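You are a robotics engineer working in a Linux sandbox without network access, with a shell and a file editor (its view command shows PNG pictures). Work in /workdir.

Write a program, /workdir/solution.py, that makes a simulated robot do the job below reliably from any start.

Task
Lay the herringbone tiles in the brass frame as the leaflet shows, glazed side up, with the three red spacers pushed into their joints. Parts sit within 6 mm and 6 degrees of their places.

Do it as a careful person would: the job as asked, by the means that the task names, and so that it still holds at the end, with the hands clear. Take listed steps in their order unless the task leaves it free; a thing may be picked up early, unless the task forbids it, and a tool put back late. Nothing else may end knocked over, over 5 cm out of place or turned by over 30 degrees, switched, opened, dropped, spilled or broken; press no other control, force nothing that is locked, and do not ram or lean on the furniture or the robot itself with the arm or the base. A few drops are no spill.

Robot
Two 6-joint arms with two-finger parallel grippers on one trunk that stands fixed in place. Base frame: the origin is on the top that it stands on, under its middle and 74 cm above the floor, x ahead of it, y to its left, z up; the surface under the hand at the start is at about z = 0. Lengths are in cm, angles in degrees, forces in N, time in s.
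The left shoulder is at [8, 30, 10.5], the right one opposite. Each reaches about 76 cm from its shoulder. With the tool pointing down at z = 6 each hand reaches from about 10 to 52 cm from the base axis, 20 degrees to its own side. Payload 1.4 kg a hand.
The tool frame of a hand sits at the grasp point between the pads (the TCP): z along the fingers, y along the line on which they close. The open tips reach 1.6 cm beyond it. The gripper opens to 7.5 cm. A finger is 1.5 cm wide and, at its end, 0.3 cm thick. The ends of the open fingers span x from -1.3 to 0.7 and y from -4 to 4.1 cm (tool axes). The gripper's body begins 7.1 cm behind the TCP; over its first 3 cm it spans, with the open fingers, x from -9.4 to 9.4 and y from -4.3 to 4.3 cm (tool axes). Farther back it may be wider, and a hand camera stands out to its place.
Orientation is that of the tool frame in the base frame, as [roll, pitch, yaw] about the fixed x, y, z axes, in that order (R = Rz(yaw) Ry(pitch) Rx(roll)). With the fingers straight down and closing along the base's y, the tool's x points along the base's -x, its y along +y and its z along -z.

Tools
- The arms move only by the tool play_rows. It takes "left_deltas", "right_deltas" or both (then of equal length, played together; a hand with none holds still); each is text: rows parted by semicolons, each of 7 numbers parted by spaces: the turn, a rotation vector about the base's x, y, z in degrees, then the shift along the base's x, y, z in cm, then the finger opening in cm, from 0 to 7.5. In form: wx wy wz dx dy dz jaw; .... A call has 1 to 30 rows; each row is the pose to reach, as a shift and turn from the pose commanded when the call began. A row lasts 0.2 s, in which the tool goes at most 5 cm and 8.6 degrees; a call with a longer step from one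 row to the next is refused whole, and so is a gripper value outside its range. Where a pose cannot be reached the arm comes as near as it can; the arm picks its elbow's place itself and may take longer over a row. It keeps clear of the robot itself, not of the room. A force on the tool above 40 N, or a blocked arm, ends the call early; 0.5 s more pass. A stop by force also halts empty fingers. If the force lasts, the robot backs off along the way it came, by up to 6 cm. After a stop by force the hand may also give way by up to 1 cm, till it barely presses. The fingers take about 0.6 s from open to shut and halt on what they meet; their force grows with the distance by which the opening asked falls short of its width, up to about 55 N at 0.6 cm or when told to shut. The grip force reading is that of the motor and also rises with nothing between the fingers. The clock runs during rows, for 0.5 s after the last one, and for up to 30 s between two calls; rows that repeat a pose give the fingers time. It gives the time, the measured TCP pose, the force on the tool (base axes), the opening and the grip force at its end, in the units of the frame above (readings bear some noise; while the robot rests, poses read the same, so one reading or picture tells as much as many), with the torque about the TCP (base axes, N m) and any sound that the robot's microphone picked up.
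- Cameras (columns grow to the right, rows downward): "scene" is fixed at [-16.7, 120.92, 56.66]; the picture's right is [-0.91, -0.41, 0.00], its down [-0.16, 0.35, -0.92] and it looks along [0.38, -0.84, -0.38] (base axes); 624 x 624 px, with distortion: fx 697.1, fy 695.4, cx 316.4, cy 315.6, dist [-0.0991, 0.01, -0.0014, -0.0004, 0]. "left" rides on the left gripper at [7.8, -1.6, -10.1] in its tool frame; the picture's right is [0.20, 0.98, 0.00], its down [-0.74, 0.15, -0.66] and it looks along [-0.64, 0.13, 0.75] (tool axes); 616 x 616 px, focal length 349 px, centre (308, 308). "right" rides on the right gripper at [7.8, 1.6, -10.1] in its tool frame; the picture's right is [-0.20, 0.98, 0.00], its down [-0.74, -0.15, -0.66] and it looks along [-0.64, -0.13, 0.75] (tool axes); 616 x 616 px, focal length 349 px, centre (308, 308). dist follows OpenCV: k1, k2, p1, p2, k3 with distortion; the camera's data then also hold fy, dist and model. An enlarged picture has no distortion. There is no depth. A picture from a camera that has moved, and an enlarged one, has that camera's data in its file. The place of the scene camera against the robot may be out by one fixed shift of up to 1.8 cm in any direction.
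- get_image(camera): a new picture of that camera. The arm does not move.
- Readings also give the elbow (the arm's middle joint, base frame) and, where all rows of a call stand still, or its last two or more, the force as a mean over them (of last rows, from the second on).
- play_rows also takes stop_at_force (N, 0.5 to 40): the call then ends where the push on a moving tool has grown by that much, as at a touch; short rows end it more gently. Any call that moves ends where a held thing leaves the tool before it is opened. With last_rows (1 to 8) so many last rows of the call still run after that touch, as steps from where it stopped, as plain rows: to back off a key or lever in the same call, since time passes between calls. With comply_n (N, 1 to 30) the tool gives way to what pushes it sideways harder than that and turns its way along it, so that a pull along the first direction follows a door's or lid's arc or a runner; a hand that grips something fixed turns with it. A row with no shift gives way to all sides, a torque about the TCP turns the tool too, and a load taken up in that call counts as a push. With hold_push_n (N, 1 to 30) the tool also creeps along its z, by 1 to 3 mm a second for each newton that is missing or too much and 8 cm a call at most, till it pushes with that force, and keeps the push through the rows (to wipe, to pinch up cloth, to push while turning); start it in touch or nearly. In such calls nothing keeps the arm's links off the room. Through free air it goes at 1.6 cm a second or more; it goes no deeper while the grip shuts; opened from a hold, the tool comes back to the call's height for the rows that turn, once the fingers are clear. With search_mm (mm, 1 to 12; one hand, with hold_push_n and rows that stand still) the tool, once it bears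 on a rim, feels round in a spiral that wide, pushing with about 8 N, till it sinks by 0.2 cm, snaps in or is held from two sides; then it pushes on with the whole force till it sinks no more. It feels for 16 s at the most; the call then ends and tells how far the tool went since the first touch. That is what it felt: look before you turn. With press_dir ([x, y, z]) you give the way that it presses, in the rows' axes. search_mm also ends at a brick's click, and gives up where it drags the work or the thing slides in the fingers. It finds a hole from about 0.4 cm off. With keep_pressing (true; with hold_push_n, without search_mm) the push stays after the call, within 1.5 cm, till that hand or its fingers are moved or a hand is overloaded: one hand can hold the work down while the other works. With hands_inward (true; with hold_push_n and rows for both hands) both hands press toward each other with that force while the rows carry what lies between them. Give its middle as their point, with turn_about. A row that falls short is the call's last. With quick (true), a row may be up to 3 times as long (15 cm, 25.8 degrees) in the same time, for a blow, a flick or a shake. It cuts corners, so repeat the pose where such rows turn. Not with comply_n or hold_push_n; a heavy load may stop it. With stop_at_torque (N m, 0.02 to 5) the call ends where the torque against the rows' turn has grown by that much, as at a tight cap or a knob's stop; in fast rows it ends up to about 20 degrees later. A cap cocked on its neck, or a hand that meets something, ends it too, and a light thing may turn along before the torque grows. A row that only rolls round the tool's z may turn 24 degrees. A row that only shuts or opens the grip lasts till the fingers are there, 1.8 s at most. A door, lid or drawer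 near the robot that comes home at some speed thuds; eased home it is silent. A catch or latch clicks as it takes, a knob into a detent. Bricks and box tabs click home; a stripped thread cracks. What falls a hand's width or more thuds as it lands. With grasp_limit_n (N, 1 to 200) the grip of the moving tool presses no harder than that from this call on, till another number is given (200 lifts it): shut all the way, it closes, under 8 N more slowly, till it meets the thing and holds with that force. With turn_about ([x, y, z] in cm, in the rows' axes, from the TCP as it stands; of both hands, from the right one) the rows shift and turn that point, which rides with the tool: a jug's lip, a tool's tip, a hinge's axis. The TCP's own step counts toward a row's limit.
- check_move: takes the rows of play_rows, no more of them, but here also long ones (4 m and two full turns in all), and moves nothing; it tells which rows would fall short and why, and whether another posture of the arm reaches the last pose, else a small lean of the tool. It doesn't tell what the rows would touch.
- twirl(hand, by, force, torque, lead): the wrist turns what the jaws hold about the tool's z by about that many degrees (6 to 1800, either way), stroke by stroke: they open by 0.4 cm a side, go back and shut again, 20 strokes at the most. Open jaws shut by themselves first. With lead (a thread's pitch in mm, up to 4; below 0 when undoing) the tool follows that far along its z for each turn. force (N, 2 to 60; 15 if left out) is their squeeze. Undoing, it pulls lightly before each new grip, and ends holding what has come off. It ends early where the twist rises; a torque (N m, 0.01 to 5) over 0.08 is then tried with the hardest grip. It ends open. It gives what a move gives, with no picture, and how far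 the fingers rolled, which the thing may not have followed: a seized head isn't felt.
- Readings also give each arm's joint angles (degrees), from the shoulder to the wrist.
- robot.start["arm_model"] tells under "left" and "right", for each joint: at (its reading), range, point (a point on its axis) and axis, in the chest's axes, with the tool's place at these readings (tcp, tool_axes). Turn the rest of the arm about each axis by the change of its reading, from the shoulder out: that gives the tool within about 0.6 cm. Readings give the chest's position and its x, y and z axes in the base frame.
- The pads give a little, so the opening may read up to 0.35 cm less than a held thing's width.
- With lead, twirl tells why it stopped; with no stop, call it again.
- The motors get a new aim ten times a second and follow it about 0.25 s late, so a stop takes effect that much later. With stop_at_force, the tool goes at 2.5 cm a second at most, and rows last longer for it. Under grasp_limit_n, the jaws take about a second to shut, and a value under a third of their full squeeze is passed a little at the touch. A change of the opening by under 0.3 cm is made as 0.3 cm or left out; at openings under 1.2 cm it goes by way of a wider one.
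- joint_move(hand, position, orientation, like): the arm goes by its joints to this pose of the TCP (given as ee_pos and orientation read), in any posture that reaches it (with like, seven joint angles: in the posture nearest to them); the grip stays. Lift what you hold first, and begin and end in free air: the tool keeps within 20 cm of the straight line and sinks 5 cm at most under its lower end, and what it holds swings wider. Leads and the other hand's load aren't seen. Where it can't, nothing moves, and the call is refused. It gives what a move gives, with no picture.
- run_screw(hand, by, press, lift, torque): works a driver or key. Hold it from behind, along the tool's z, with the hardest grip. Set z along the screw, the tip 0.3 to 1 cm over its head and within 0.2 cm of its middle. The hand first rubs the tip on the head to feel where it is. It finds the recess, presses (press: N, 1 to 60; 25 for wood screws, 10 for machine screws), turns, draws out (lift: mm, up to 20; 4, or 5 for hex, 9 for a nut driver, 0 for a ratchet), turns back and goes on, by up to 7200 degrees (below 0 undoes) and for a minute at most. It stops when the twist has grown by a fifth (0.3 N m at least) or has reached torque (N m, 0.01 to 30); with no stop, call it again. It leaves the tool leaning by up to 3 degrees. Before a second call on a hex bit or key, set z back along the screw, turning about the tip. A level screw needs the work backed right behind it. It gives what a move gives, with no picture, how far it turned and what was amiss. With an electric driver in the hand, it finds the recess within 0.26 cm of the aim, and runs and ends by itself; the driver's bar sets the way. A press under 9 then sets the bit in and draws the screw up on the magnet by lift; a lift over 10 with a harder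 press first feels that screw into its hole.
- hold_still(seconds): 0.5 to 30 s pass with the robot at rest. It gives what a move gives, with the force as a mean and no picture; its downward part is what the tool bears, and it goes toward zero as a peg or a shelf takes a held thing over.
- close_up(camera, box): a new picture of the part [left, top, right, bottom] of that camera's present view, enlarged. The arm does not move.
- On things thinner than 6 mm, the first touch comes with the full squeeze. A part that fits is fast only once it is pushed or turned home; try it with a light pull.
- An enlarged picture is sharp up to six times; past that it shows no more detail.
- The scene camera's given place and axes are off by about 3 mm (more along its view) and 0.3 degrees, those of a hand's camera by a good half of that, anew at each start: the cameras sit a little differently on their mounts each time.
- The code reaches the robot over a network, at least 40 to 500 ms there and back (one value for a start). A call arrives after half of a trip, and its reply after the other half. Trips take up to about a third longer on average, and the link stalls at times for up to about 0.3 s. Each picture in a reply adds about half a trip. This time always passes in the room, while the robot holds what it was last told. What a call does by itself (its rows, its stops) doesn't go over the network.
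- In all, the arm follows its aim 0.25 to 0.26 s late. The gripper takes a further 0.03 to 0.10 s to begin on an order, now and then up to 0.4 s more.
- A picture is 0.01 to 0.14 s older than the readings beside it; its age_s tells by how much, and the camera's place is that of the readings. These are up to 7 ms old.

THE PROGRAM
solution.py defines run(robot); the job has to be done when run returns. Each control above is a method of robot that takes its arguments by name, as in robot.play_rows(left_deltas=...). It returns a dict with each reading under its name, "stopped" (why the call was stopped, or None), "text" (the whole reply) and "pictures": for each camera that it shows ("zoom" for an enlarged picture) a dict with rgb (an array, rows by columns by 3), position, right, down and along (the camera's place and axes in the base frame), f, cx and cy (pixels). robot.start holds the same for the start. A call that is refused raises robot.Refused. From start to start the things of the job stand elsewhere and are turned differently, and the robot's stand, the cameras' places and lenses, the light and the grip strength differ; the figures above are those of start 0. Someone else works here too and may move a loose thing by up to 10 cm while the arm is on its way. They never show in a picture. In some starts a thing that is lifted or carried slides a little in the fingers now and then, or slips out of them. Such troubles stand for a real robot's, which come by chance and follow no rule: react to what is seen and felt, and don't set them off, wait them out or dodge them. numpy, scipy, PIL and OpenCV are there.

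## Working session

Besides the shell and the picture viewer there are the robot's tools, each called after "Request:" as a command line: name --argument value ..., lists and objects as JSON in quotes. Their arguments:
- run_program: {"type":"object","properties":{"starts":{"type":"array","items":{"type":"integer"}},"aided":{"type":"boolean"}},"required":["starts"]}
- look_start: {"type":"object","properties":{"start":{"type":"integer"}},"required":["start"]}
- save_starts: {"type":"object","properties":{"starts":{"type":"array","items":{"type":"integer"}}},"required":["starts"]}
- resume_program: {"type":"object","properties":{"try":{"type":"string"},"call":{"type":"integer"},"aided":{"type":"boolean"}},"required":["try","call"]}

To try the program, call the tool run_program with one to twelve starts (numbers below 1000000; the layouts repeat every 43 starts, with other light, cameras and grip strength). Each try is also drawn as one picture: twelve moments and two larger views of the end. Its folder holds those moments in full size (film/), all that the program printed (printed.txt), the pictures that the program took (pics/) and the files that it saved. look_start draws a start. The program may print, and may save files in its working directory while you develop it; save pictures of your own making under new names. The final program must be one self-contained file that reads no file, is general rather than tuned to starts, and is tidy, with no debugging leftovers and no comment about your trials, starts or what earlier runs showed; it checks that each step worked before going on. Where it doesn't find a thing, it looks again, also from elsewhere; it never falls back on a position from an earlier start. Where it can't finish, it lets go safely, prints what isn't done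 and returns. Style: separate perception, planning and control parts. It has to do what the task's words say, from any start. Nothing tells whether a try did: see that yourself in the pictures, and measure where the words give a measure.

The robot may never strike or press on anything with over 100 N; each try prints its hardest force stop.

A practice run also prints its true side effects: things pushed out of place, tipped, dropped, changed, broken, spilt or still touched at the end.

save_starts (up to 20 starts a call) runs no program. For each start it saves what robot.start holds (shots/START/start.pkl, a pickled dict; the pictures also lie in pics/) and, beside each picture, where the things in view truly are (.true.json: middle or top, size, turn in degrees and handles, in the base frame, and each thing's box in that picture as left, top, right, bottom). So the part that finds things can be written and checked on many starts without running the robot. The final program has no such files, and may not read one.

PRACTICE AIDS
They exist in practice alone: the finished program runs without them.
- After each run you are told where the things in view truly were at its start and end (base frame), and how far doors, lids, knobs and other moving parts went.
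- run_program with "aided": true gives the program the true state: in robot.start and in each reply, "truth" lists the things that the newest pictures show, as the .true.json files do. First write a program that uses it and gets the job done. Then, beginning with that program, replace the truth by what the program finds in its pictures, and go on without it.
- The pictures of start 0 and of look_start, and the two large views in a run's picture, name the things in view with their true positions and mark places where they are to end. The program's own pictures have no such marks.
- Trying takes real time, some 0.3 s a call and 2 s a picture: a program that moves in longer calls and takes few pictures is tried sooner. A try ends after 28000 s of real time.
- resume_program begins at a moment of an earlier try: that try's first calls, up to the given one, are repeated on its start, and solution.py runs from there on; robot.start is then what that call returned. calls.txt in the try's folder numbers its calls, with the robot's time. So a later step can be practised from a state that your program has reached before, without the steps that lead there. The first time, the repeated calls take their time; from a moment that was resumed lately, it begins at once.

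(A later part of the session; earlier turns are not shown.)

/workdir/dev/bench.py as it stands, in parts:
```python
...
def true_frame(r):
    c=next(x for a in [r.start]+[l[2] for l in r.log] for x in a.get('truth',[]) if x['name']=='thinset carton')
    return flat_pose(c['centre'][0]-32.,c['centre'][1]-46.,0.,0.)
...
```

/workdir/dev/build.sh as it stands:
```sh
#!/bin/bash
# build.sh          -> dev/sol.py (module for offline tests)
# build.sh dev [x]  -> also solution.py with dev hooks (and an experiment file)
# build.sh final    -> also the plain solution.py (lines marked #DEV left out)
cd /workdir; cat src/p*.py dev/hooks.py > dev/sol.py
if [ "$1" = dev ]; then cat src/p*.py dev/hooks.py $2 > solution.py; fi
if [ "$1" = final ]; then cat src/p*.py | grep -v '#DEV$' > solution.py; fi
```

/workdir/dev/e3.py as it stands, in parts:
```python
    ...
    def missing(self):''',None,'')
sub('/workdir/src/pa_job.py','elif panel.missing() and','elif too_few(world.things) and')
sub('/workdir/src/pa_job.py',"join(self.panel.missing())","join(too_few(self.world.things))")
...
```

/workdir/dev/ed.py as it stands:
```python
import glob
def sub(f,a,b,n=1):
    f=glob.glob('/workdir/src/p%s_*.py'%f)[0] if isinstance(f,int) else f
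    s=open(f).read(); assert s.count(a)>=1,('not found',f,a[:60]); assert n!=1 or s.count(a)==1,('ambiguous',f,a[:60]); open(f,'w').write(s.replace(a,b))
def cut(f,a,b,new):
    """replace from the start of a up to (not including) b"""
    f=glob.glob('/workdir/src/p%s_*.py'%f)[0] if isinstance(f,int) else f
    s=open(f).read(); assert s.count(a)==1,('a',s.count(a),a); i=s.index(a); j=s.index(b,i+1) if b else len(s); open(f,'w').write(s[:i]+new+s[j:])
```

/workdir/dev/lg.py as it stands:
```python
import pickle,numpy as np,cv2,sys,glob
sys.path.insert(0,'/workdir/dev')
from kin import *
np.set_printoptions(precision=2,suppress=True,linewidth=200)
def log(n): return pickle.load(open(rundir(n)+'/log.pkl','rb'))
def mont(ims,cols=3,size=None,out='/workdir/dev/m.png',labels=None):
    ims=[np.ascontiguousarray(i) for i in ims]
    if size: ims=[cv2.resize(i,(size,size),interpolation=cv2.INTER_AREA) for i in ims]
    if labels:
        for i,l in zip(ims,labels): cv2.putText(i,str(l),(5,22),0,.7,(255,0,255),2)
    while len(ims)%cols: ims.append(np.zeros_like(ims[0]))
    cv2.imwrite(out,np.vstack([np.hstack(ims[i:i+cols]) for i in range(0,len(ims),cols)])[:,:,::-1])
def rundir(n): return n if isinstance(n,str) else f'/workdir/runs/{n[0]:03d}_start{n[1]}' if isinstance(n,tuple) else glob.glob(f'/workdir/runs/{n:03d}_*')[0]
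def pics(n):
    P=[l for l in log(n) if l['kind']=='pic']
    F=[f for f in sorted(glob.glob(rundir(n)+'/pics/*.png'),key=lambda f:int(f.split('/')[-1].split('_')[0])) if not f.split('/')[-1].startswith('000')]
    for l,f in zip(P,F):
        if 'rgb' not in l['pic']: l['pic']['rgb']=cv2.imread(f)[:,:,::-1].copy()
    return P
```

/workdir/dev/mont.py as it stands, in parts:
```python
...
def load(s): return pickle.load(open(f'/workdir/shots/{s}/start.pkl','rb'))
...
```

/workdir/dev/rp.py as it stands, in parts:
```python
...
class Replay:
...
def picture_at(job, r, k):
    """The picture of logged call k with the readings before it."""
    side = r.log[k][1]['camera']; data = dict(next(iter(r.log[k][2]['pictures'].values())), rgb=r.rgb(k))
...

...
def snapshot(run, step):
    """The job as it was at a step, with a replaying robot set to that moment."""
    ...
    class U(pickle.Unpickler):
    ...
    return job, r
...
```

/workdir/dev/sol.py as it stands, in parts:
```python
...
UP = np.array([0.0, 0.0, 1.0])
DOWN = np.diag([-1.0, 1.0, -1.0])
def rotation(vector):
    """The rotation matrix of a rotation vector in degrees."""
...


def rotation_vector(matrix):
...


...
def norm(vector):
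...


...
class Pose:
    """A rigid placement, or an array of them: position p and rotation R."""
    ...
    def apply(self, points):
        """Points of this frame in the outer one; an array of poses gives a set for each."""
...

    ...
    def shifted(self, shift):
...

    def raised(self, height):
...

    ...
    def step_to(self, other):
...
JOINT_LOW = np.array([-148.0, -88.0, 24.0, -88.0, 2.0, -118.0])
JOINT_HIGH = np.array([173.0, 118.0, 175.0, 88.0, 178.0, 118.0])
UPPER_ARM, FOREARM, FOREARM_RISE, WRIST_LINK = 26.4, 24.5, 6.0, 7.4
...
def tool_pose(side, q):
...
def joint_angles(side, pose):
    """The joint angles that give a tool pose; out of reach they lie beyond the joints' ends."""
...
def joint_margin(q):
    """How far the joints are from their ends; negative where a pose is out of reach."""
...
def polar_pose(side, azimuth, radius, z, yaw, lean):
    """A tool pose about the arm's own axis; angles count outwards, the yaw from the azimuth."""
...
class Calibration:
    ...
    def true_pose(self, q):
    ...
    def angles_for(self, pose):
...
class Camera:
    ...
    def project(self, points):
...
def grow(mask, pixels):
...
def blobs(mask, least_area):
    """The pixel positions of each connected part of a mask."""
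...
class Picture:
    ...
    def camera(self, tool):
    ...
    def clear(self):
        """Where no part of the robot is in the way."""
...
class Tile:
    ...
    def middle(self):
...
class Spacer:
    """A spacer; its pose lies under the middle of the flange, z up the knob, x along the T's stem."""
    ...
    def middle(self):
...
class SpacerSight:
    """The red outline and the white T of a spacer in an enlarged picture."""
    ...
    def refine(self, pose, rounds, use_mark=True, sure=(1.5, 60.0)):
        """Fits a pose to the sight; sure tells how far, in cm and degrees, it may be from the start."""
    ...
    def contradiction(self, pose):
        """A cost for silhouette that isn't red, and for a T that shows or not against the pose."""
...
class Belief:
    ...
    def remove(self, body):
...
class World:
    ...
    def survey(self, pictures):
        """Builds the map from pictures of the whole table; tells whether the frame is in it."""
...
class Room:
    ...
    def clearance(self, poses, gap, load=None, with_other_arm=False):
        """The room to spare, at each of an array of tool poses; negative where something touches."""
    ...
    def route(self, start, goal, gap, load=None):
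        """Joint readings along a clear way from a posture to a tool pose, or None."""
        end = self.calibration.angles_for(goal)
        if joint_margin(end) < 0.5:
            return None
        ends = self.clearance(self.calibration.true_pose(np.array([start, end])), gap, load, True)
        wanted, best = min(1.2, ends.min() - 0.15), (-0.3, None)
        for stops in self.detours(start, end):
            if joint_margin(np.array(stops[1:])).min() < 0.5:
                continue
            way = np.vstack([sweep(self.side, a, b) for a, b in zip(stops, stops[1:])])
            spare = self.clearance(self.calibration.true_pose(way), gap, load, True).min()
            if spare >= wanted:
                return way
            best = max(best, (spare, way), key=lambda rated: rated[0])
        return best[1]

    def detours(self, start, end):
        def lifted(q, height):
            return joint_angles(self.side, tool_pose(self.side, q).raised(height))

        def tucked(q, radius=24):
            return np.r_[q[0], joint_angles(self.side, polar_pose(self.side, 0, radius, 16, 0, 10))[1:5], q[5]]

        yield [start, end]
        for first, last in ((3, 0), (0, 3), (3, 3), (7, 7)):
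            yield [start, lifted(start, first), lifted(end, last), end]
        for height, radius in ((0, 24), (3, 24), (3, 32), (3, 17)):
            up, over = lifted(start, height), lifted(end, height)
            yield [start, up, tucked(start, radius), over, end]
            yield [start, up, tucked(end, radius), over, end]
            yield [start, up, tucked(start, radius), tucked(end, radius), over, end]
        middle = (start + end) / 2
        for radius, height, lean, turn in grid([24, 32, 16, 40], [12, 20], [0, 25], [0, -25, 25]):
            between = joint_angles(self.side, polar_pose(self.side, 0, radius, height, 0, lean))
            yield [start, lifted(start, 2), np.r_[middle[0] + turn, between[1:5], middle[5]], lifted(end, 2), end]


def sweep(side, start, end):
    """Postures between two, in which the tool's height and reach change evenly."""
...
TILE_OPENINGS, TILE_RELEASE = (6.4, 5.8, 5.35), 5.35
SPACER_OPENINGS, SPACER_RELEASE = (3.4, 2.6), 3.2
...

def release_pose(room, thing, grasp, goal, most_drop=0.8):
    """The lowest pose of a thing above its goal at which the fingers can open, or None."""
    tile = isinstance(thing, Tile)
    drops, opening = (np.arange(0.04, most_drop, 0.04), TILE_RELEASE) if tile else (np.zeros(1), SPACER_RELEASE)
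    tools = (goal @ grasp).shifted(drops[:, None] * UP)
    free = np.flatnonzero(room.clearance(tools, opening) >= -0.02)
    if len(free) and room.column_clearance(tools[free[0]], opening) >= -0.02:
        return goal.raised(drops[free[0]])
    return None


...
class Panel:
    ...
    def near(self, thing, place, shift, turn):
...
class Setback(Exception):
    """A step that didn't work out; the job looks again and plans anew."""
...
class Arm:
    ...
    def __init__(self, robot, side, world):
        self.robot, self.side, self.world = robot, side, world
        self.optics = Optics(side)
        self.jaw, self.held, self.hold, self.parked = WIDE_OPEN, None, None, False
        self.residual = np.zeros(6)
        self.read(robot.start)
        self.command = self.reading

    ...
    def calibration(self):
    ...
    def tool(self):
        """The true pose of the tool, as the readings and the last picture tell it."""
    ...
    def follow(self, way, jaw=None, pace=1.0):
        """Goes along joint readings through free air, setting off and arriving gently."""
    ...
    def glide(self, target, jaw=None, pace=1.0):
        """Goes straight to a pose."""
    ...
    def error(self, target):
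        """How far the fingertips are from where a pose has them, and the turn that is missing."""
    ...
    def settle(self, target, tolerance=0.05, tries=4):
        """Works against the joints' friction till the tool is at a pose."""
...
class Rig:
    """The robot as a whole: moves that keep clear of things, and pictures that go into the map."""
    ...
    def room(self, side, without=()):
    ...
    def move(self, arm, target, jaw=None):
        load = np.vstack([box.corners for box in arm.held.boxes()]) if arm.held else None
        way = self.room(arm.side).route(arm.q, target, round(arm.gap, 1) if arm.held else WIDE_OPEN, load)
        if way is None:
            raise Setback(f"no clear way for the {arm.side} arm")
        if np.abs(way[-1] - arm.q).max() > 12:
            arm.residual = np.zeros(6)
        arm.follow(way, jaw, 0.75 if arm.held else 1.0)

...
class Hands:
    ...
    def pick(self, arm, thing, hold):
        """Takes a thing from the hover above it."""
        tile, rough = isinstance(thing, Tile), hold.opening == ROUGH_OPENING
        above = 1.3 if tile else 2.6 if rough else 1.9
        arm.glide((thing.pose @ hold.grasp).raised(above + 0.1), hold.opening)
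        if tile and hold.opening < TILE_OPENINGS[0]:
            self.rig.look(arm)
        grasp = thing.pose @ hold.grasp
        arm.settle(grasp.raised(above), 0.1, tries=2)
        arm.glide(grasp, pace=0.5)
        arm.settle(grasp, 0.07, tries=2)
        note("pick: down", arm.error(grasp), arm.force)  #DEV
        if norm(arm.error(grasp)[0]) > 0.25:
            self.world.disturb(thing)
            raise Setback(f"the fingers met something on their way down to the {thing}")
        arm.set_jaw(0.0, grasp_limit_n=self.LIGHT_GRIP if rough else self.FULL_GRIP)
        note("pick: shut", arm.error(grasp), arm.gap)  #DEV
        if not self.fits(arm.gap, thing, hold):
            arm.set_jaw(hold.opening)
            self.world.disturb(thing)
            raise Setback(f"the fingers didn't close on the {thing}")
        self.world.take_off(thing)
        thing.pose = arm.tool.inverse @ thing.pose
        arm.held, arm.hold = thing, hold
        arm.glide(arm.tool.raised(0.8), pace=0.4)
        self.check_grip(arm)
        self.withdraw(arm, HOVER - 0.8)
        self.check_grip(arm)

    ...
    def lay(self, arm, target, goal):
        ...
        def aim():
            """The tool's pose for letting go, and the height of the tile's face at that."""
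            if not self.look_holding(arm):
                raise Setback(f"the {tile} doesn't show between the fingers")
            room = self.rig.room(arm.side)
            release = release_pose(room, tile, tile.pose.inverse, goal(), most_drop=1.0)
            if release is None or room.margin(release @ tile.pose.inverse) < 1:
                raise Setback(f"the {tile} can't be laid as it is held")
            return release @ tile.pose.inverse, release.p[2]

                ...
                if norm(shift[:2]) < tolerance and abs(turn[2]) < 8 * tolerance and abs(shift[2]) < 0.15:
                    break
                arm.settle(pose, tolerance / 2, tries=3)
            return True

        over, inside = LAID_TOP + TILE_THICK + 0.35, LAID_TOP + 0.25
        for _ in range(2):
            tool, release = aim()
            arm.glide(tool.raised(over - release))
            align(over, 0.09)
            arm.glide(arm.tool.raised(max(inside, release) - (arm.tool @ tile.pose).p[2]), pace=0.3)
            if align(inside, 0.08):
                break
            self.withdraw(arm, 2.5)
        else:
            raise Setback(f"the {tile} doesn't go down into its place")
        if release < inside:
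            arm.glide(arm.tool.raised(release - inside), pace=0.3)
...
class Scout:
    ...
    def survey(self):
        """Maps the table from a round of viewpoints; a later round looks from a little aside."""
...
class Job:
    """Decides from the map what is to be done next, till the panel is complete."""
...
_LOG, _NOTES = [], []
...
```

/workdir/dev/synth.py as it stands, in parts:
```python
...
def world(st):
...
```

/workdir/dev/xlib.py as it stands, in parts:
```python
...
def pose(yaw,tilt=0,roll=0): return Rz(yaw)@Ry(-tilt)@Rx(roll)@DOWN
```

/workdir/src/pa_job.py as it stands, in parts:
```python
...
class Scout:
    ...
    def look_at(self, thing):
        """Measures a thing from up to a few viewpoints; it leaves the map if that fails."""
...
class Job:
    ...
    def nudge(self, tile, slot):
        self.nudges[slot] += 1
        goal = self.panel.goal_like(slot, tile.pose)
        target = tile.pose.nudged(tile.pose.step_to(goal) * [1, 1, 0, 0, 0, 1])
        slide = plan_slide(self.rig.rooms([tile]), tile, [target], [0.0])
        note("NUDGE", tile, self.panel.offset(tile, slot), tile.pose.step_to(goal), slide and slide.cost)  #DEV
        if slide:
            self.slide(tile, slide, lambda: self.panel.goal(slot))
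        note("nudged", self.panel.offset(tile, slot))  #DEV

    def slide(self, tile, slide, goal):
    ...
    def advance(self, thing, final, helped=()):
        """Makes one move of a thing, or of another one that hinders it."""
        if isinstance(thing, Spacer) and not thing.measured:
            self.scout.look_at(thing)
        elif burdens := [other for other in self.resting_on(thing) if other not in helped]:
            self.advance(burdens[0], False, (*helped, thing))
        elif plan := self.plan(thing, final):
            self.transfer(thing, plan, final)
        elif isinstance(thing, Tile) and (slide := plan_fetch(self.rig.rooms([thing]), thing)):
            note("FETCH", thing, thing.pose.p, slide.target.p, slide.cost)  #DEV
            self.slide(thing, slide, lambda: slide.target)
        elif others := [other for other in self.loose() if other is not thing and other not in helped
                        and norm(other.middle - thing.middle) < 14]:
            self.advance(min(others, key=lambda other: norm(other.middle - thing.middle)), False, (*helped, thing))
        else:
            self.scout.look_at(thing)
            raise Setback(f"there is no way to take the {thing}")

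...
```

```bash
cd /workdir/dev; export OMP_NUM_THREADS=1; cat > t23.py <<'E'
from rp import *
for step,side in ((78,'left'),(87,'right')):
    job,r=snapshot((16,0),step); arm=job.rig.arms[side]; room=job.rig.room(side)
    print(side,arm.q,arm.tool.p,arm.gap,'other',job.rig.arms['left' if side=='right' else 'right'].q)
    goal=arm.calibration.true_pose(joint_angles(side,polar_pose(side,*Rig.PARK))); end=room.calibration.angles_for(goal)
    print('end',end,'ends',room.clearance(room.calibration.true_pose(np.array([arm.q,end])),7.5,None,True))
    res=[]
    for stops in room.detours(arm.q,end):
        m=joint_margin(np.array(stops[1:])).min()
        if m<.5: res.append('J'); continue
        way=np.vstack([sweep(side,a,b) for a,b in zip(stops,stops[1:])]); c=room.clearance(room.calibration.true_pose(way),7.5,None,True); res.append('%.1f@%d/%d'%(c.min(),c.argmin(),len(c)))
    print(' '.join(res))
    print([(b.pose.p.round(0),b.half) for b in job.world.fixtures])
E
python t23.py
```

```text
left [144.03 -16.72 129.71  66.16  92.36 -81.21] [-6.11 15.72  7.66] 7.46 other [-63.36 -34.56 121.82  83.58  93.49  21.25]
end [-62.84 -34.7  121.79  83.64  93.76  21.85] ends [2.38 3.  ]
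-4.3@17/69 -4.3@20/73 J J J -8.6@25/81 -7.2@16/81 -8.4@24/91 J J J J J J J J J J J J J J J J J J J J J J J J J J J J J J J J J J J J J J J J J J J J J J J J J J J J J J J J J
[(array([57., -2., 13.]), array([ 0.6, 21.3, 15.5])), (array([63., -1.,  7.]), array([ 5.5, 21.3,  7. ])), (array([61., 57.,  7.]), array([5.8, 8.8, 7.2])), (array([43., 36.,  1.]), array([2.3 , 7.55, 0.95]))]
right [131.63  -6.61 105.3   80.99  88.74  46.94] [-10.59 -17.09  14.86] 7.47 other [-62.51 -34.09 121.17  83.55  94.31  22.27]
end [-62.84 -34.7  121.79  83.64  93.76  21.85] ends [2.23 3.  ]
-7.6@10/65 J J J J -8.5@13/70 -9.5@10/77 -9.3@12/80 J J J J J J J J J J J J J J J J J J J J J J J J J J J J J J J J J J J J J J J J J J J J J J J J J J J J J J J J J
[(array([57., -2., 13.]), array([ 0.6, 21.3, 15.5])), (array([63., -1.,  7.]), array([ 5.5, 21.3,  7. ])), (array([61., 57.,  7.]), array([5.8, 8.8, 7.2])), (array([43., 36.,  1.]), array([2.3 , 7.55, 0.95]))]
```

```bash
cd /workdir/dev; export OMP_NUM_THREADS=1; cat > e5.py <<'E'
from ed import *
sub(1,'JOINT_HIGH = np.array([173.0,','JOINT_HIGH = np.array([130.0,')
sub(6,'''            return joint_angles(self.side, tool_pose(self.side, q).raised(height))
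''','''            higher = joint_angles(self.side, tool_pose(self.side, q).raised(height))
            return np.clip(higher, JOINT_LOW + 1, JOINT_HIGH - 1)
''')
sub(6,'''            if joint_margin(np.array(stops[1:])).min() < 0.5:
                continue
''','')
sub(6,'''            return np.r_[q[0], joint_angles(self.side, polar_pose(self.side, 0, radius, 16, 0, 10))[1:5], q[5]]
''','''            return np.r_[q[0], folded(radius, 16, 10), q[5]]

        def folded(radius, height, lean):
            angles = joint_angles(self.side, polar_pose(self.side, 0, radius, height, 0, lean))
            return np.clip(angles, JOINT_LOW + 1, JOINT_HIGH - 1)[1:5]
''')
sub(6,'''            between = joint_angles(self.side, polar_pose(self.side, 0, radius, height, 0, lean))
            yield [start, lifted(start, 2), np.r_[middle[0] + turn, between[1:5], middle[5]], lifted(end, 2), end]
''','''            between = np.r_[min(middle[0] + turn, JOINT_HIGH[0]), folded(radius, height, lean), middle[5]]
            yield [start, lifted(start, 2), between, lifted(end, 2), end]
''')
sub(8,'''        if way is None:
            raise Setback(f"no clear way for the {arm.side} arm")
''','''        back, arm.way_back = arm.way_back, None
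        if way is None:
            if back is not None and not arm.held:
                arm.follow(back)
            raise Setback(f"no clear way for the {arm.side} arm")
        arm.way_back = np.vstack([way[::-1], arm.q])
''')
sub(8,'''        self.residual = np.zeros(6)
        self.read''','''        self.residual, self.way_back = np.zeros(6), None
        self.read''')
sub(7,'''def release_pose(room, thing, grasp, goal, most_drop=0.8):
    """The lowest pose of a thing above its goal at which the fingers can open, or None."""
    tile = isinstance(thing, Tile)
    drops, opening = (np.arange(0.04, most_drop, 0.04), TILE_RELEASE) if tile else (np.zeros(1), SPACER_RELEASE)
    tools = (goal @ grasp).shifted(drops[:, None] * UP)
    free = np.flatnonzero(room.clearance(tools, opening) >= -0.02)
''','''def release_pose(room, thing, grasp, goal, most_drop=1.15):
    """The lowest pose of a thing above its goal at which the fingers can open, or None.

    A finger that brushes a neighbour as it opens would shove the tile aside, so it keeps well above.
    """
    drops, opening, spare = ((np.arange(0.04, most_drop, 0.04), TILE_RELEASE + 0.3, 0.18) if isinstance(thing, Tile)
                             else (np.zeros(1), SPACER_RELEASE, -0.02))
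    tools = (goal @ grasp).shifted(drops[:, None] * UP)
    free = np.flatnonzero(room.clearance(tools, opening) >= spare)
''')
sub(9,'most_drop=1.0)','most_drop=1.6)')
sub(9,'''            arm.glide(tool.raised(over - release))
''','''            arm.glide(tool.raised(max(over - release, 0)))
''')
J='/workdir/src/pa_job.py'
sub(J,'''            self.scout.look_at(thing)
            raise Setback(f"there is no way''','''            self.nudges.clear()
            self.scout.look_at(thing)
            raise Setback(f"there is no way''')
sub(J,'''            self.slide(tile, slide, lambda: self.panel.goal(slot))
''','''            self.slide(tile, slide, lambda: self.panel.goal(slot))
            self.world.failures += [self.rig.aim] * (self.nudges[slot] > 1)
''')
E
python e5.py; ./build.sh; python t23.py | cut -c1-250 | sed -n '3p;7p'; grep -n -E -B4 "met something" ../runs/016_start{3,4,8}/notes.txt | grep -E "plan|pick|SETB" | cut -c14-170 | head -20; grep -n -E "insert: (down -0.3|above)|PLACED spacer|SETBACK" ../runs/016_start8/notes.txt | awk -F: '$1>380' | cut -c1-150 | head -60
```

```text
-3.7@16/69 -4.5@17/71 -4.5@17/73 -4.5@17/73 -4.7@17/77 J -6.6@16/81 J J -6.6@16/82 J J -7.5@15/88 J J -5.6@17/77 J -7.8@15/73 -7.2@15/73 -8.9@15/73 -5.6@16/73 -5.5@16/73 -6.0@17/73 -8.1@15/73 -7.4@15/73 -9.2@15/73 -5.6@16/73 -5.5@16/73 -6.0@17/73 -9.
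-7.6@10/65 -7.8@12/68 -7.7@10/68 -7.8@12/70 -5.5@17/78 J -9.4@9/76 J J -9.5@11/79 J J -9.3@10/85 J J -8.5@11/74 J -9.3@9/69 -9.5@9/69 -8.9@9/69 -8.3@11/69 -8.5@10/69 -8.0@11/69 -9.2@9/69 -9.4@9/69 -8.9@9/69 -8.3@11/69 -8.5@10/69 -8.0@11/69 -8.6@10/69
tart3/notes.txt-890-[1826 p582] plan spacer [36.52 -9.85  0.6 ] 2 right 0 3.4 0.4 True [ 40.76 -19.06   2.28] 0.4
tart3/notes.txt-891-[1832 p582] pick: down [0.14 0.08 0.2 ] [ 0.18 -0.18  0.1 ] [0.8 0.7 0.4]
tart3/notes.txt:892:[1832 p582] SETBACK the fingers met something on their way down to the spacer
tart4/notes.txt-173-[418 p117] plan long white tile [18.15 -4.27  1.11] 0 left 16.0 6.4 0.67 True [24.2  12.59  2.88] 0.7
tart4/notes.txt-174-[424 p117] pick: down [ 0.   -0.09  0.26] [-0.42  0.18  0.05] [ 0.9 -1.1  0.8]
tart4/notes.txt:175:[424 p117] SETBACK the fingers met something on their way down to the long white tile
tart8/notes.txt-294-[722 p209] plan spacer [39.34 11.94  0.63] 31 left 15 3.4 0.98 True [39.7   0.48  2.27] 1.0
tart8/notes.txt-295-[728 p209] pick: down [-0.9   0.13 -1.59] [ 0.75  2.61 -0.43] [-3.   2.6  8. ]
tart8/notes.txt:296:[728 p209] SETBACK the fingers met something on their way down to the spacer
428:[1045 p312] SETBACK the spacer doesn't show between the fingers
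439:[1079 p324] insert: above 0 0 [-0.12  0.07 -0.13] [0.17 0.12 0.31]
441:[1085 p326] insert: above 0 0 [-0.11  0.02 -0.  ] [-0.29 -0.21 -0.16]
443:[1088 p328] insert: above 0 0 [-0.05  0.05  0.03] [ 0.29 -0.01  0.05]
446:[1095 p328] insert: down -0.3 [-0.01 -0.07  0.11] [-0.24  0.43  0.03] [1.4 0.5 2.9] [-0.07 -0.1  -0.46]
451:[1106 p332] PLACED spacer [ 0.08  0.02 -0.12  0.05 -0.47 -2.03]
454:[1110 p334] SETBACK the long white tile doesn't show under the fingers
475:[1161 p353] insert: above 0 0 [0.03 0.11 0.16] [ 0.23 -0.07  0.28]
477:[1167 p355] insert: above 0 0 [ 0.03 -0.06  0.26] [-0.05  0.04 -0.03]
480:[1172 p355] insert: down -0.3 [ 0.07 -0.02  0.06] [ 0.04 -0.23  0.05] [-0.2 -1.2  1.8] [ 0.14  0.09 -0.35]
485:[1183 p359] PLACED spacer [-0.13  0.05 -0.08  0.12 -1.51  2.52]
```

```bash
cd /workdir/dev; export OMP_NUM_THREADS=1; python - <<'E'
from ed import *
sub(1,'JOINT_HIGH = np.array([130.0,','JOINT_HIGH = np.array([112.0,')
sub(9,'arm.settle(grasp, 0.07, tries=2)','arm.settle(grasp, 0.08)')
sub(9,'''        if norm(arm.error(grasp)[0]) > 0.25:
''','''        shift = arm.error(grasp)[0]
        if norm(shift[:2]) > 0.3 or shift[2] < -0.25:
''')
E
./build.sh; awk 'NR>296 && NR<430' ../runs/016_start8/notes.txt | grep -E "insert: (down -0.3)|PLACED spacer|SETBACK|plan|held" | cut -c1-150 | uniq -f2 -w10| head -50;  grep -E "insert: (down -0.3)|PLACED spacer" ../runs/016_start3/notes.txt | cut -c1-150
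```

```text
[736 p213] plan spacer [40.36 11.33  0.66] 31 left -15 3.4 0.57 True [39.7   0.48  2.27] 0.7
[748 p215] held True [-0.14  0.03  2.11] [  2.71 -15.32 -19.35] residual [-0.09  0.14 -0.02  0.26 -0.26  0.04]
[759 p217] insert: down -0.3 [-0.05  0.15 -0.68] [ 0.96  0.51 -0.03] [1.2 0.1 3. ] [-0.13  0.15 -1.42]
[763 p219] held True [-0.15  0.05  2.11] [  2.35 -15.58 -18.59] residual [ 0.01  0.08 -0.04 -0.06 -0.01 -0.11]
[770 p219] insert: down -0.3 [-0.04  0.12 -0.76] [1.06 0.34 0.25] [ 1.2 -0.8  6.2] [-0.02  0.03 -1.66]
[774 p221] held True [-0.15  0.05  2.11] [  2.28 -15.55 -18.4 ] residual [ 0.02  0.05 -0.04 -0.08 -0.09 -0.1 ]
[787 p223] insert: down -0.3 [ 0.02  0.16 -0.7 ] [ 1.13 -0.25 -0.19] [1.8 0.3 6.8] [ 0.05  0.04 -1.6 ]
[791 p225] held True [-0.16  0.05  2.12] [  2.17 -15.55 -18.22] residual [-0.02  0.05 -0.05  0.02 -0.03 -0.03]
[804 p227] insert: down -0.3 [ 0.09  0.15 -0.61] [ 0.83 -0.3   0.09] [1.1 0.6 6. ] [ 0.3   0.18 -1.47]
[808 p229] held True [-0.16  0.05  2.12] [  2.19 -15.62 -18.19] residual [-0.02  0.04 -0.05  0.06 -0.02 -0.01]
[820 p231] insert: down -0.3 [-0.1   0.12 -0.68] [0.56 0.53 0.08] [-2.2  1.   4.4] [-0.08  0.17 -1.58]
[824 p233] held True [-0.16  0.05  2.12] [  2.1  -15.75 -17.85] residual [-0.    0.05 -0.02 -0.02 -0.06 -0.  ]
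[846 p239] insert: down -0.3 [-0.05  0.14  0.03] [ 0.23  0.   -0.02] [ 3.1 -1.4  3.9] [-0.13  0.11 -0.83]
[851 p241] held True [-0.17  0.05  2.12] [  2.04 -16.03 -17.44] residual [ 0.    0.04 -0.04  0.16  0.02  0.12]
[856 p243] PLACED spacer [ 0.19 -0.12 -0.09 -0.06 -0.68  1.02]
[1009 p304] plan spacer [56.36 22.67  0.38] 4 left 30 3.4 1.08 False [12.   -4.    0.85] 5.9
[1021 p306] held True [0.46 0.1  2.58] [-44.14  93.28 -47.47] residual [-0.12  0.01 -0.21  0.3  -0.31  0.21]
[1033 p310] plan spacer [11.86 -4.14  0.77] 31 right 0 3.4 0.09 True [34.58 -4.65  2.28] 0.1
[1045 p312] held False [0.13 0.03 2.16] [ -0.05  -0.04 -50.15] residual [-0.03 -0.04 -0.08  0.03  0.23 -0.1 ]
[1045 p312] SETBACK the spacer doesn't show between the fingers
[1875 p594] insert: down -0.3 [-0.05 -0.02  0.06] [-0.19  0.04 -0.29] [0.8 0.2 4.3] [-0.28 -0.11 -0.45]
[1886 p598] PLACED spacer [-0.05 -0.17 -0.01 -0.13 -0.6   0.12]
[1969 p625] insert: down -0.3 [-0.09 -0.05 -0.77] [-0.08  0.81  0.26] [-1.4  0.3 11.1] [-0.38 -0.03 -1.57]
[1985 p629] insert: down -0.3 [-0.11  0.   -0.78] [-0.01  0.56  0.61] [ 2.   0.5 12.4] [-0.33 -0.16 -1.6 ]
[2002 p635] insert: down -0.3 [-0.13 -0.02 -0.72] [0.01 0.47 0.14] [-0.9  0.  11.2] [-0.33 -0.14 -1.56]
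[2031 p643] insert: down -0.3 [-0.1   0.06 -0.75] [-0.07  0.62  1.  ] [-0.5  0.4 12.6] [-0.25 -0.03 -1.6 ]
[2048 p647] insert: down -0.3 [ 0.02  0.02 -0.76] [0.04 0.29 0.39] [ 1.1  0.2 13.1] [-0.12 -0.06 -1.63]
[2065 p651] insert: down -0.3 [-0.25 -0.03 -0.75] [-0.02  0.67  0.26] [ 0.  -0.6 11.7] [-0.6  -0.06 -1.5 ]
[2079 p655] insert: down -0.3 [-0.09  0.05 -0.76] [-0.1   0.61  0.4 ] [ 0.5  0.  11.5] [-0.36 -0.09 -1.56]
[2096 p659] insert: down -0.3 [-0.15 -0.03 -0.8 ] [-0.04  0.64  0.35] [-0.7 -0.5 11.3] [-0.46 -0.1  -1.59]
[2113 p663] insert: down -0.3 [-0.12 -0.09 -0.76] [-0.22  1.09  0.1 ] [-1.  -1.5 10.3] [-0.5  -0.16 -1.49]
[2151 p675] insert: down -0.3 [-0.01  0.02  0.01] [ 0.03 -0.01  0.21] [1.  0.1 3.1] [-0.37 -0.1  -0.3 ]
[2162 p679] PLACED spacer [-0.09 -0.04 -0.   -0.16 -0.4  -2.84]
[2355 p752] insert: down -0.3 [-0.05  0.01 -0.04] [ 0.07 -0.03  0.11] [0.9 0.3 3.9] [-0.41  0.03 -0.25]
[2366 p756] PLACED spacer [-0.12 -0.07 -0.06  0.3  -0.69 -0.9 ]
```

```bash
cd /workdir/dev; export OMP_NUM_THREADS=1; sed -n '/^class Spacer:/,/^# ====/p' ../src/p3_shapes.py; cat show.py | head -20; python show.py 16 8 309 310 311 312
```

```text
class Spacer:
    """A spacer; its pose lies under the middle of the flange, z up the knob, x along the T's stem."""
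    KNOB, HEIGHT, FLANGE, BLADE = 0.8, 2.0, 1.4, 0.8
    GOOD_FIT, FAIR_FIT = 0.045, 0.1
    MIDDLE = np.array([0.0, 0.0, 0.7])
    BODY = [np.vstack([ring(FLANGE, 0), ring(FLANGE, 0.2), ring(KNOB, 0.4)]),
            np.vstack([ring(KNOB, 0), ring(KNOB, HEIGHT - 0.1), ring(KNOB - 0.1, HEIGHT)]),
            np.vstack([grid([-0.12, 0.12], [-0.9, 0.9], [0, -0.45]), grid([-0.05, 0.05], [-0.8, 0.8], [-BLADE])]),
            np.vstack([grid([0, 0.9], [-0.12, 0.12], [0, -0.45]), grid([0, 0.8], [-0.05, 0.05], [-BLADE])])]
    MARK = [grid([-0.125, 0.125], [-0.55, 0.55], [HEIGHT]), grid([0, 0.58], [-0.125, 0.125], [HEIGHT])]

    def __init__(self, pose):
        self.pose = pose
        self.measured, self.turn_known = False, False
        self.sightings, self.weight, self.junction = 0, 0.0, None

    def __str__(self):
        return "spacer"

    @property
    def middle(self):
        return self.pose.apply(self.MIDDLE)

    @property
    def hull(self):
        return np.vstack(self.BODY)

    def sighted(self, middle, weight):
        """Takes a rough sighting into the mean of such, unless the pose has been measured."""
        self.sightings += 1
        if not self.measured:
            self.weight = 0.7 * self.weight + weight
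            self.pose = self.pose.shifted((middle - self.middle) * weight / self.weight)

    def boxes(self, pose=None, margin=0.0):
        pose = pose or self.pose
        if not self.measured:
            return [Box(pose.raised(self.MIDDLE[2]), np.full(3, 1.6 + margin))]
        return [Box(pose @ Pose([0, 0, z]), np.array(half) + margin) for z, half in
                ((0.12, (1.3, 1.3, 0.15)), (1.0, (0.75, 0.75, 1.0)), (-0.4, (0.8, 0.8, 0.4)))]


def outline(mask, strength, unknown, count):
    """Points on a mask's border, set on the steepest fall of strength, away from unknown pixels."""
    contours = cv2.findContours(mask.astype(np.uint8), cv2.RETR_EXTERNAL, cv2.CHAIN_APPROX_NONE)[0]
    points = np.vstack([contour[:, 0] for contour in contours]) + 0.5
    inside = (points > 3).all(1) & (points < np.array(mask.shape[::-1]) - 3).all(1)
    points = points[inside & (sample(grow(unknown, 3).astype(np.uint8), points, 0) == 0)]
    points = points[::max(1, len(points) // count)]
    if not len(points):
        return points
    soft = cv2.GaussianBlur(mask.astype(np.float32), (0, 0), 2.5)
    normals = -unit(np.stack([sample(slope, points) for slope in np.gradient(soft)[::-1]], 1))
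    fall = -np.gradient(sample(strength, points[:, None] + np.arange(-3, 3.1, 0.5)[:, None] * normals[:, None]), axis=1)
    return points + (0.5 * refine_peak(fall, fall[:, 1:-1].argmax(1) + 1) - 3)[:, None] * normals


def match_outline(camera, pose, parts, pixels):
    """Pairs outline pixels with the nearest sides of some convex parts' joint silhouette."""
    options = []
    for part in parts:
        corners = camera.project(pose.apply(part))[0]
        hull = cv2.convexHull(corners.astype(np.float32), returnPoints=False)[:, 0]
        starts, ends = hull, np.roll(hull, -1)
        sides = corners[ends] - corners[starts]
        normals = unit(sides)[:, ::-1] * [1, -1]
        distances = pixels @ normals.T - (corners[starts] * normals).sum(1)
        k = distances.argmax(1)
        along = ((pixels - corners[starts[k]]) * sides[k]).sum(1) / np.maximum(norm(sides[k]) ** 2, 1e-9)
        points = part[starts[k]] + np.clip(along, 0, 1)[:, None] * (part[ends[k]] - part[starts[k]])
        options.append(np.column_stack([distances.max(1), points, normals[k]]))
    options = np.array(options)
    best = options[options[:, :, 0].argmin(0), np.arange(len(pixels))]
    return Match(best[:, 1:4], pixels, best[:, 4:])


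class SpacerSight:
    """The red outline and the white T of a spacer in an enlarged picture."""

    def __init__(self, picture, camera, middle, unknown):
        self.camera, self.unknown = camera, unknown
        centre, depth = camera.project(middle)
        self.scale = camera.f / depth
        parts = [(norm(blob - centre).min(), blob) for blob in
                 blobs(picture.colours["red"] & ~unknown, 0.5 * self.scale ** 2)]
        nearest = min((distance for distance, _ in parts), default=np.inf)
        self.shown = nearest < 2.0 * self.scale
        if not self.shown:
            return
        pixels = np.vstack([blob for distance, blob in parts if distance < nearest + 0.7 * self.scale])
        self.centre = pixels.mean(0)
        self.mask = np.zeros(unknown.shape, bool)
        self.mask[tuple(pixels.astype(int).T[::-1])] = True
        mark = self.find_mark(picture)
        self.unknown = unknown | (grow(mark, int(0.33 * self.scale)) & ~self.mask)
        self.rim = outline(self.mask | grow(mark, 3), picture.redness, self.unknown, 160)
        self.mark = outline(mark, picture.rgb[..., 1], unknown, 50) if mark.any() else np.zeros((0, 2))
        self.shown = len(self.rim) > 30

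    def find_mark(self, picture):
        """The pale strokes on the red; the knob's top turns greyish where it is seen at a slant."""
        green, size = np.log(picture.rgb[..., 1] + 8), 2 * int(0.24 * self.scale) + 1
        contrast = cv2.morphologyEx(green, cv2.MORPH_TOPHAT, cv2.getStructuringElement(cv2.MORPH_ELLIPSE, (size, size)))
        pinkness = picture.redness / (picture.rgb[..., 1] + 8)
        near = grow(self.mask, int(0.5 * self.scale)) & ~self.mask & ~self.unknown
        mark = np.zeros(near.shape, bool)
        for blob in sorted(blobs(near & (contrast > 0.2), 0.06 * self.scale ** 2), key=len, reverse=True):
            mark[tuple(blob.astype(int).T[::-1])] = True
            mark &= green > np.percentile(green[mark], 80) - np.percentile(contrast[mark], 80) / 2
            around = grow(mark, 4) & ~grow(mark, 2) & ~self.unknown
            if (around.any() and self.mask[around].mean() > 0.25
                    and (pinkness[around] > np.median(pinkness[mark]) + 0.08).mean() > 0.75):
                break
            mark[:] = False
        return mark

    def refine(self, pose, rounds, use_mark=True, sure=(1.5, 60.0)):
        """Fits a pose to the sight; sure tells how far, in cm and degrees, it may be from the start."""
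        start, prior = pose, np.diag(np.repeat(sure, 3) ** -2.0)
        sets = [(Spacer.BODY, self.rim)] + [(Spacer.MARK, self.mark)] * (use_mark and len(self.mark) > 0)
        for tolerance in self.scale * np.geomspace(0.3, 0.035, rounds):
            information, pull = prior.copy(), -prior @ start.step_to(pose)
            misses = []
            for parts, pixels in sets:
                errors, points, slopes = edge_errors(self.camera, pose, match_outline(self.camera, pose, parts, pixels))
                rows = motion_slopes(points, slopes, pose.p)
                weights = 1 / (1 + (errors / tolerance) ** 2) / tolerance ** 2
                information += rows.T @ (rows * weights[:, None])
                pull -= rows.T @ (weights * errors)
                misses.append(np.minimum(np.abs(errors) / self.scale, 0.2).mean())
            pose = pose.nudged(np.linalg.solve(information, pull))
        return sum(misses) + self.contradiction(pose), pose

    def contradiction(self, pose):
        """A cost for silhouette that isn't red, and for a T that shows or not against the pose."""
        model = np.zeros(self.mask.shape, np.uint8)
        for part in Spacer.BODY:
            fill_hull(model, self.camera, pose.apply(part))
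        bare = ((model > 0) & ~self.mask & ~self.unknown).sum() / max(model.sum(), 1)
        top = pose.apply(UP * Spacer.HEIGHT)
        facing = 90 - angle_between(pose.R[:, 2], self.camera.pose.p - top)
        hidden = sample((~self.unknown).astype(np.uint8), self.camera.project(top)[0][None], 0)[0] == 0
        wrong = facing < 0 if len(self.mark) else facing > 25 and not hidden
        return 0.3 * bare + 0.1 * wrong

    def search(self):
        """The best pose from starts in all attitudes."""
        middle = self.camera.pose.p + self.camera.rays(self.centre) * self.camera.f / self.scale
        turns = [about_z(way) @ about_y(tilt) for tilt, count in ((0, 1), (35, 6), (70, 8), (108, 12), (150, 4))
                 for way in np.linspace(0, 360, count, endpoint=False)]
        rough = sorted((self.refine(Pose(middle - turn @ Spacer.MIDDLE, turn), 5, use_mark=False) for turn in turns),
                       key=lambda rated: rated[0])
        distinct = []
        for _, pose in rough:
            if len(distinct) < 3 and all(angle_between(pose.R[:, 2], other.R[:, 2]) > 15 for other in distinct):
                distinct.append(pose)
        turned = [self.refine(pose @ Pose(R=about_z(yaw)), 7) for pose in distinct for yaw in np.arange(0.0, 360, 45)]
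        return self.refine(min(turned, key=lambda rated: rated[0])[1], 10)


# ======================================================================================
"""show.py run start picture-numbers... [crop=x0,y0,x1,y1] [cols=3] [size=..]: montage of a run's pictures (numbers as in the notes)"""
import sys,cv2,glob
from lg import *
a=[x for x in sys.argv[1:] if '=' not in x]; o=dict(x.split('=') for x in sys.argv[1:] if '=' in x)
d=rundir((int(a[0]),int(a[1])))
F=[f for f in sorted(glob.glob(d+'/pics/*.png'),key=lambda f:int(f.split('/')[-1].split('_')[0])) if not f.split('/')[-1].startswith('000')]
N=[n for x in a[2:] for n in (range(int(x.split(':')[0]),int(x.split(':')[1])+1) if ':' in x else [int(x)])]
ims=[]
for n in N:
    f=F[n-1 if n>0 else n]; im=cv2.imread(f)[:,:,::-1]
    if 'crop' in o and 'zoom' not in f: x0,y0,x1,y1=map(int,o['crop'].split(',')); im=im[y0:y1,x0:x1]
    s=int(o.get('size',400)); ims.append(cv2.resize(im,(s,s),interpolation=cv2.INTER_AREA if s<len(im) else cv2.INTER_CUBIC))
mont(ims,int(o.get('cols',min(3,len(ims)))),labels=N)
```

View /workdir/dev/m.png

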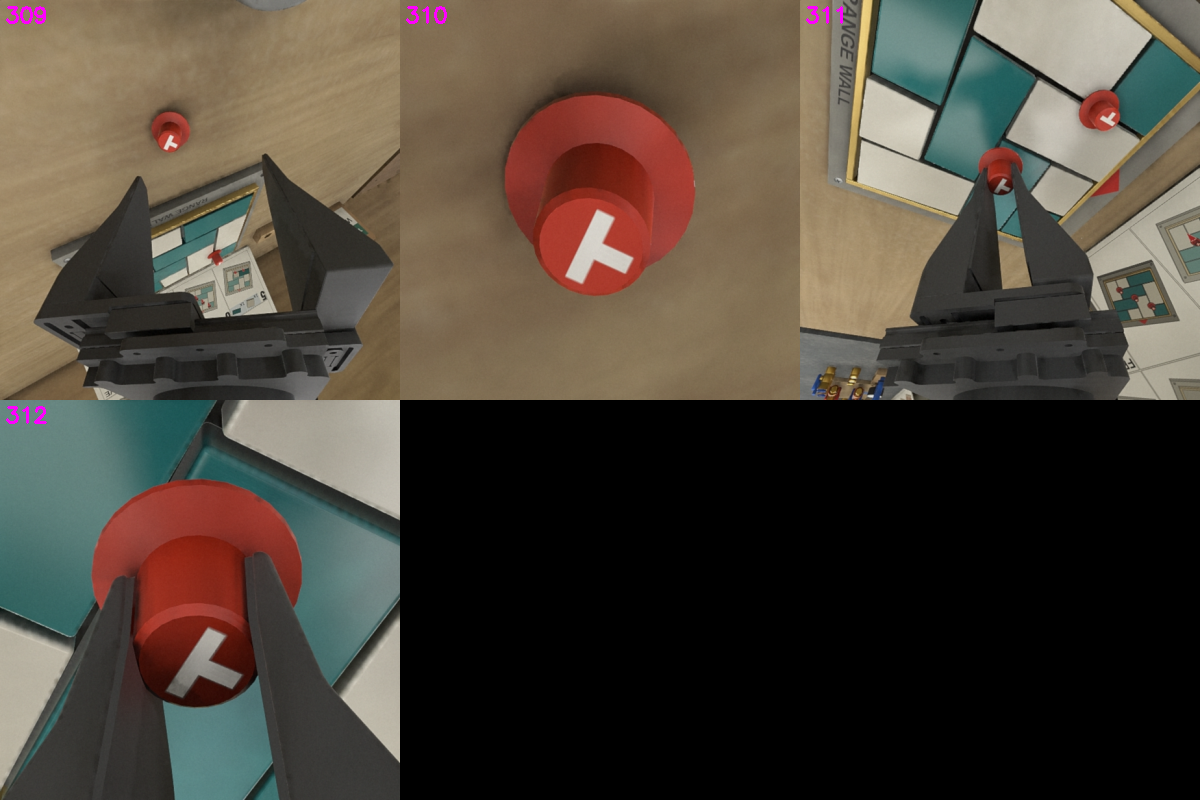

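```bash
cd /workdir/dev; export OMP_NUM_THREADS=1; cat > t24.py <<'E'
from rp import *
job,r=snapshot((16,8),0)
S=pickle.load(open(r.dir+'/snaps.pkl','rb')); step=max(i for i,s in enumerate(S) if s[0]<=1033); job,r=snapshot((16,8),step)
p=picture_at(job,r,1044); print(r.log[1044][0],p.gap)
s=Spacer(Pose([.13,.03,2.16],rotation([0,0,-50.15])@DOWN)); cam=p.camera(Pose())
def show(p,cam,s,unknown):
    sight=SpacerSight(p,cam,s.middle,unknown); print(sight.shown,len(sight.rim),len(sight.mark))
    c,pose=sight.refine(s.pose,10,sure=(.25,10.)); print(c,sight.contradiction(pose),pose.p,rotation_vector(pose.R@DOWN))
    im=p.raw.copy(); im[unknown]//=2; im2=im.copy(); im2[sight.mask]=(0,255,0)
    for q in np.vstack([sight.rim,sight.mark]): cv2.circle(im,tuple(q.astype(int)),2,(255,255,0),-1)
    for part in Spacer.BODY+Spacer.MARK: cv2.polylines(im,[cv2.convexHull(cam.project(pose.apply(part))[0].astype(np.int32))],True,(0,255,255),1)
    mont([im,im2],2)
show(p,cam,s,p.fingers)
E
python t24.py
```

```text
close_up 1.43
True 176 53
0.22890701498862778 0.014724531029271657 [0.23 0.01 1.76] [ 54.12 -35.96 -59.27]
```

View /workdir/dev/m.png

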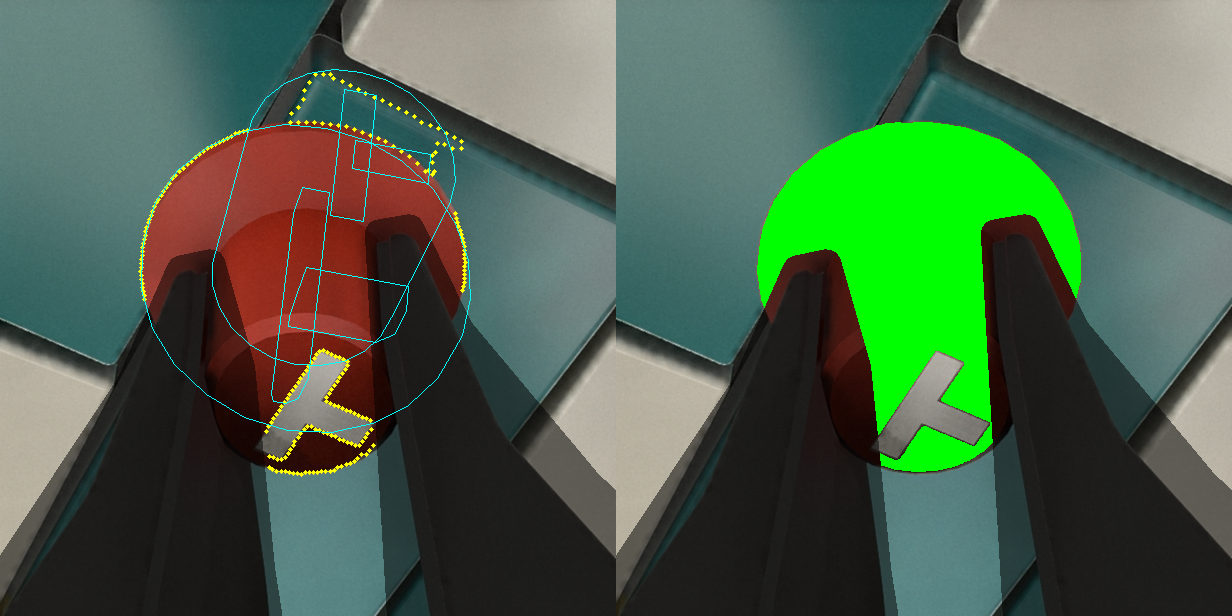

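```bash
cd /workdir/dev; export OMP_NUM_THREADS=1; python - <<'E'
from ed import *
cut(3,'''        mark = np.zeros(near.shape, bool)
        for blob in sorted(''','''    def refine(self''','''        best = (0.25, np.zeros(near.shape, bool))
        for blob in blobs(near & (contrast > 0.2), 0.06 * self.scale ** 2):
            mark = np.zeros(near.shape, bool)
            mark[tuple(blob.astype(int).T[::-1])] = True
            mark &= green > np.percentile(green[mark], 80) - np.percentile(contrast[mark], 80) / 2
            around, tone = grow(mark, 4) & ~grow(mark, 2) & ~self.unknown, np.median(pinkness[mark])
            if around.any() and tone > -0.2 and (pinkness[around] > tone + 0.08).mean() > 0.75:
                best = max(best, (self.mask[around].mean(), mark), key=lambda rated: rated[0])
        return best[1]

''')
E
./build.sh; python t24.py; ./build.sh dev; ls
```

```text
close_up 1.43
True 167 54
0.01011254924845855 0.0015057861226007343 [ 0.13 -0.03  2.13] [ -0.75  -0.37 -50.34]
b2.py
b3.py
b3_16_0.pkl
b3_16_3.pkl
b3r.py
b4.npy
b4.py
b5.py
b5_16_0.pkl
b5_16_3.pkl
b5r.py
bench.py
build.sh
calls.py
col.py
cov.py
cov2.py
ds.py
e.py
e1.py
e2.py
e3.py
e4.py
e5.py
ed.py
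fit0.pkl
fit0.py
fit1.py
hooks.py
kin.py
kin0.py
lag.py
lc.py
lg.py
m.png
mk.py
mont.py
ov.py
plot.py
rel.py
rel2.py
rp.py
score.py
show.py
sol.py
spfit.py
synth.py
t1.py
t10.py
t11.py
t12.py
t2.py
t20.py
t21.py
t22.py
t23.py
t24.py
t3.py
t4.py
t5.py
t6.py
t7.py
t8.py
t9.py
tmp.pkl
truth.py
x1.py
x2.py
x3.py
x4.py
x5.py
xb.sh
xlib.py
zooms.pkl
zs.py
zt.py
```

```bash
cd /workdir/dev; export OMP_NUM_THREADS=1; ls ../runs | tr '\n' ' '; cat > sv.py <<'E'
"""sv.py run starts: replays the survey and compares the map with the truth"""
from rp import *
from bench import true_frame
import time
run=int(sys.argv[1])
for st in sys.argv[2:] or sorted(int(d.split('start')[-1]) for d in glob.glob('/workdir/runs/%03d_*'%run)):
    sol._LOG.clear(); r=Replay((run,int(st))); job=Job(r); t0=time.process_time(); job.scout.survey(); w=job.world
    F=true_frame(r); G=w.frame.pose@F.inverse; T=[]
    for a in [r.start]+[l[2] for l in r.log[:r.k]]:
        for x in a.get('truth',[]):
            if (x['name'].endswith(' tile') or x['name'].endswith('spacer')) and not any(norm(np.array(x['centre'])-y['centre'])<1 for y in T): T.append(x)
    left=list(w.things); E=[]; miss=[]
    for x in T:
        p=G.apply(x['centre']); C=[t for t in left if (str(t).replace('square ','').replace('long ','') in x['name']) and (isinstance(t,Spacer) or t.long==x['name'].startswith('long')) and norm((t.middle-p)[:2])<2.5]
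        if C: t=min(C,key=lambda t:norm(t.middle-p)); left.remove(t); E.append(norm((t.middle-p)[:2]))
        else: miss.append((x['name'],x['centre'][:2]))
    print(st,'cpu %.0f'%(time.process_time()-t0),'frame',F.step_to(w.frame.pose)[[0,1,5]],'fix',len(w.fixtures),'found %d/%d max %.2f'%(len(E),len(T),max(E)),'miss',miss,'false',[(str(t),t.middle[:2].round(),t.sightings) for t in left])
E
python sv.py 16 0 3 & python sv.py 16 4 8; wait
```

```text
002_start1 005_start4 006_start4 007_start4 008_start10 008_start15 008_start28 008_start36 008_start41 008_start7 009_start4 009_start8 010_start4 011_start4 011_start8 012_start4 012_start8 013_start4 013_start8 014_start4 015_start4 015_start8 016_start0 016_start3 016_start4 016_start8 0 cpu 24 frame [-0.29 -0.26 -0.16] fix 4 found 13/13 max 0.53 miss [] false []
3 cpu 21 frame [0.93 0.8  1.71] fix 4 found 13/13 max 0.52 miss [] false []
4 cpu 24 frame [-0.61  0.21  0.12] fix 4 found 13/13 max 0.34 miss [] false []
8 cpu 23 frame [-0.41  0.34 -0.06] fix 4 found 13/13 max 0.67 miss [] false []
```

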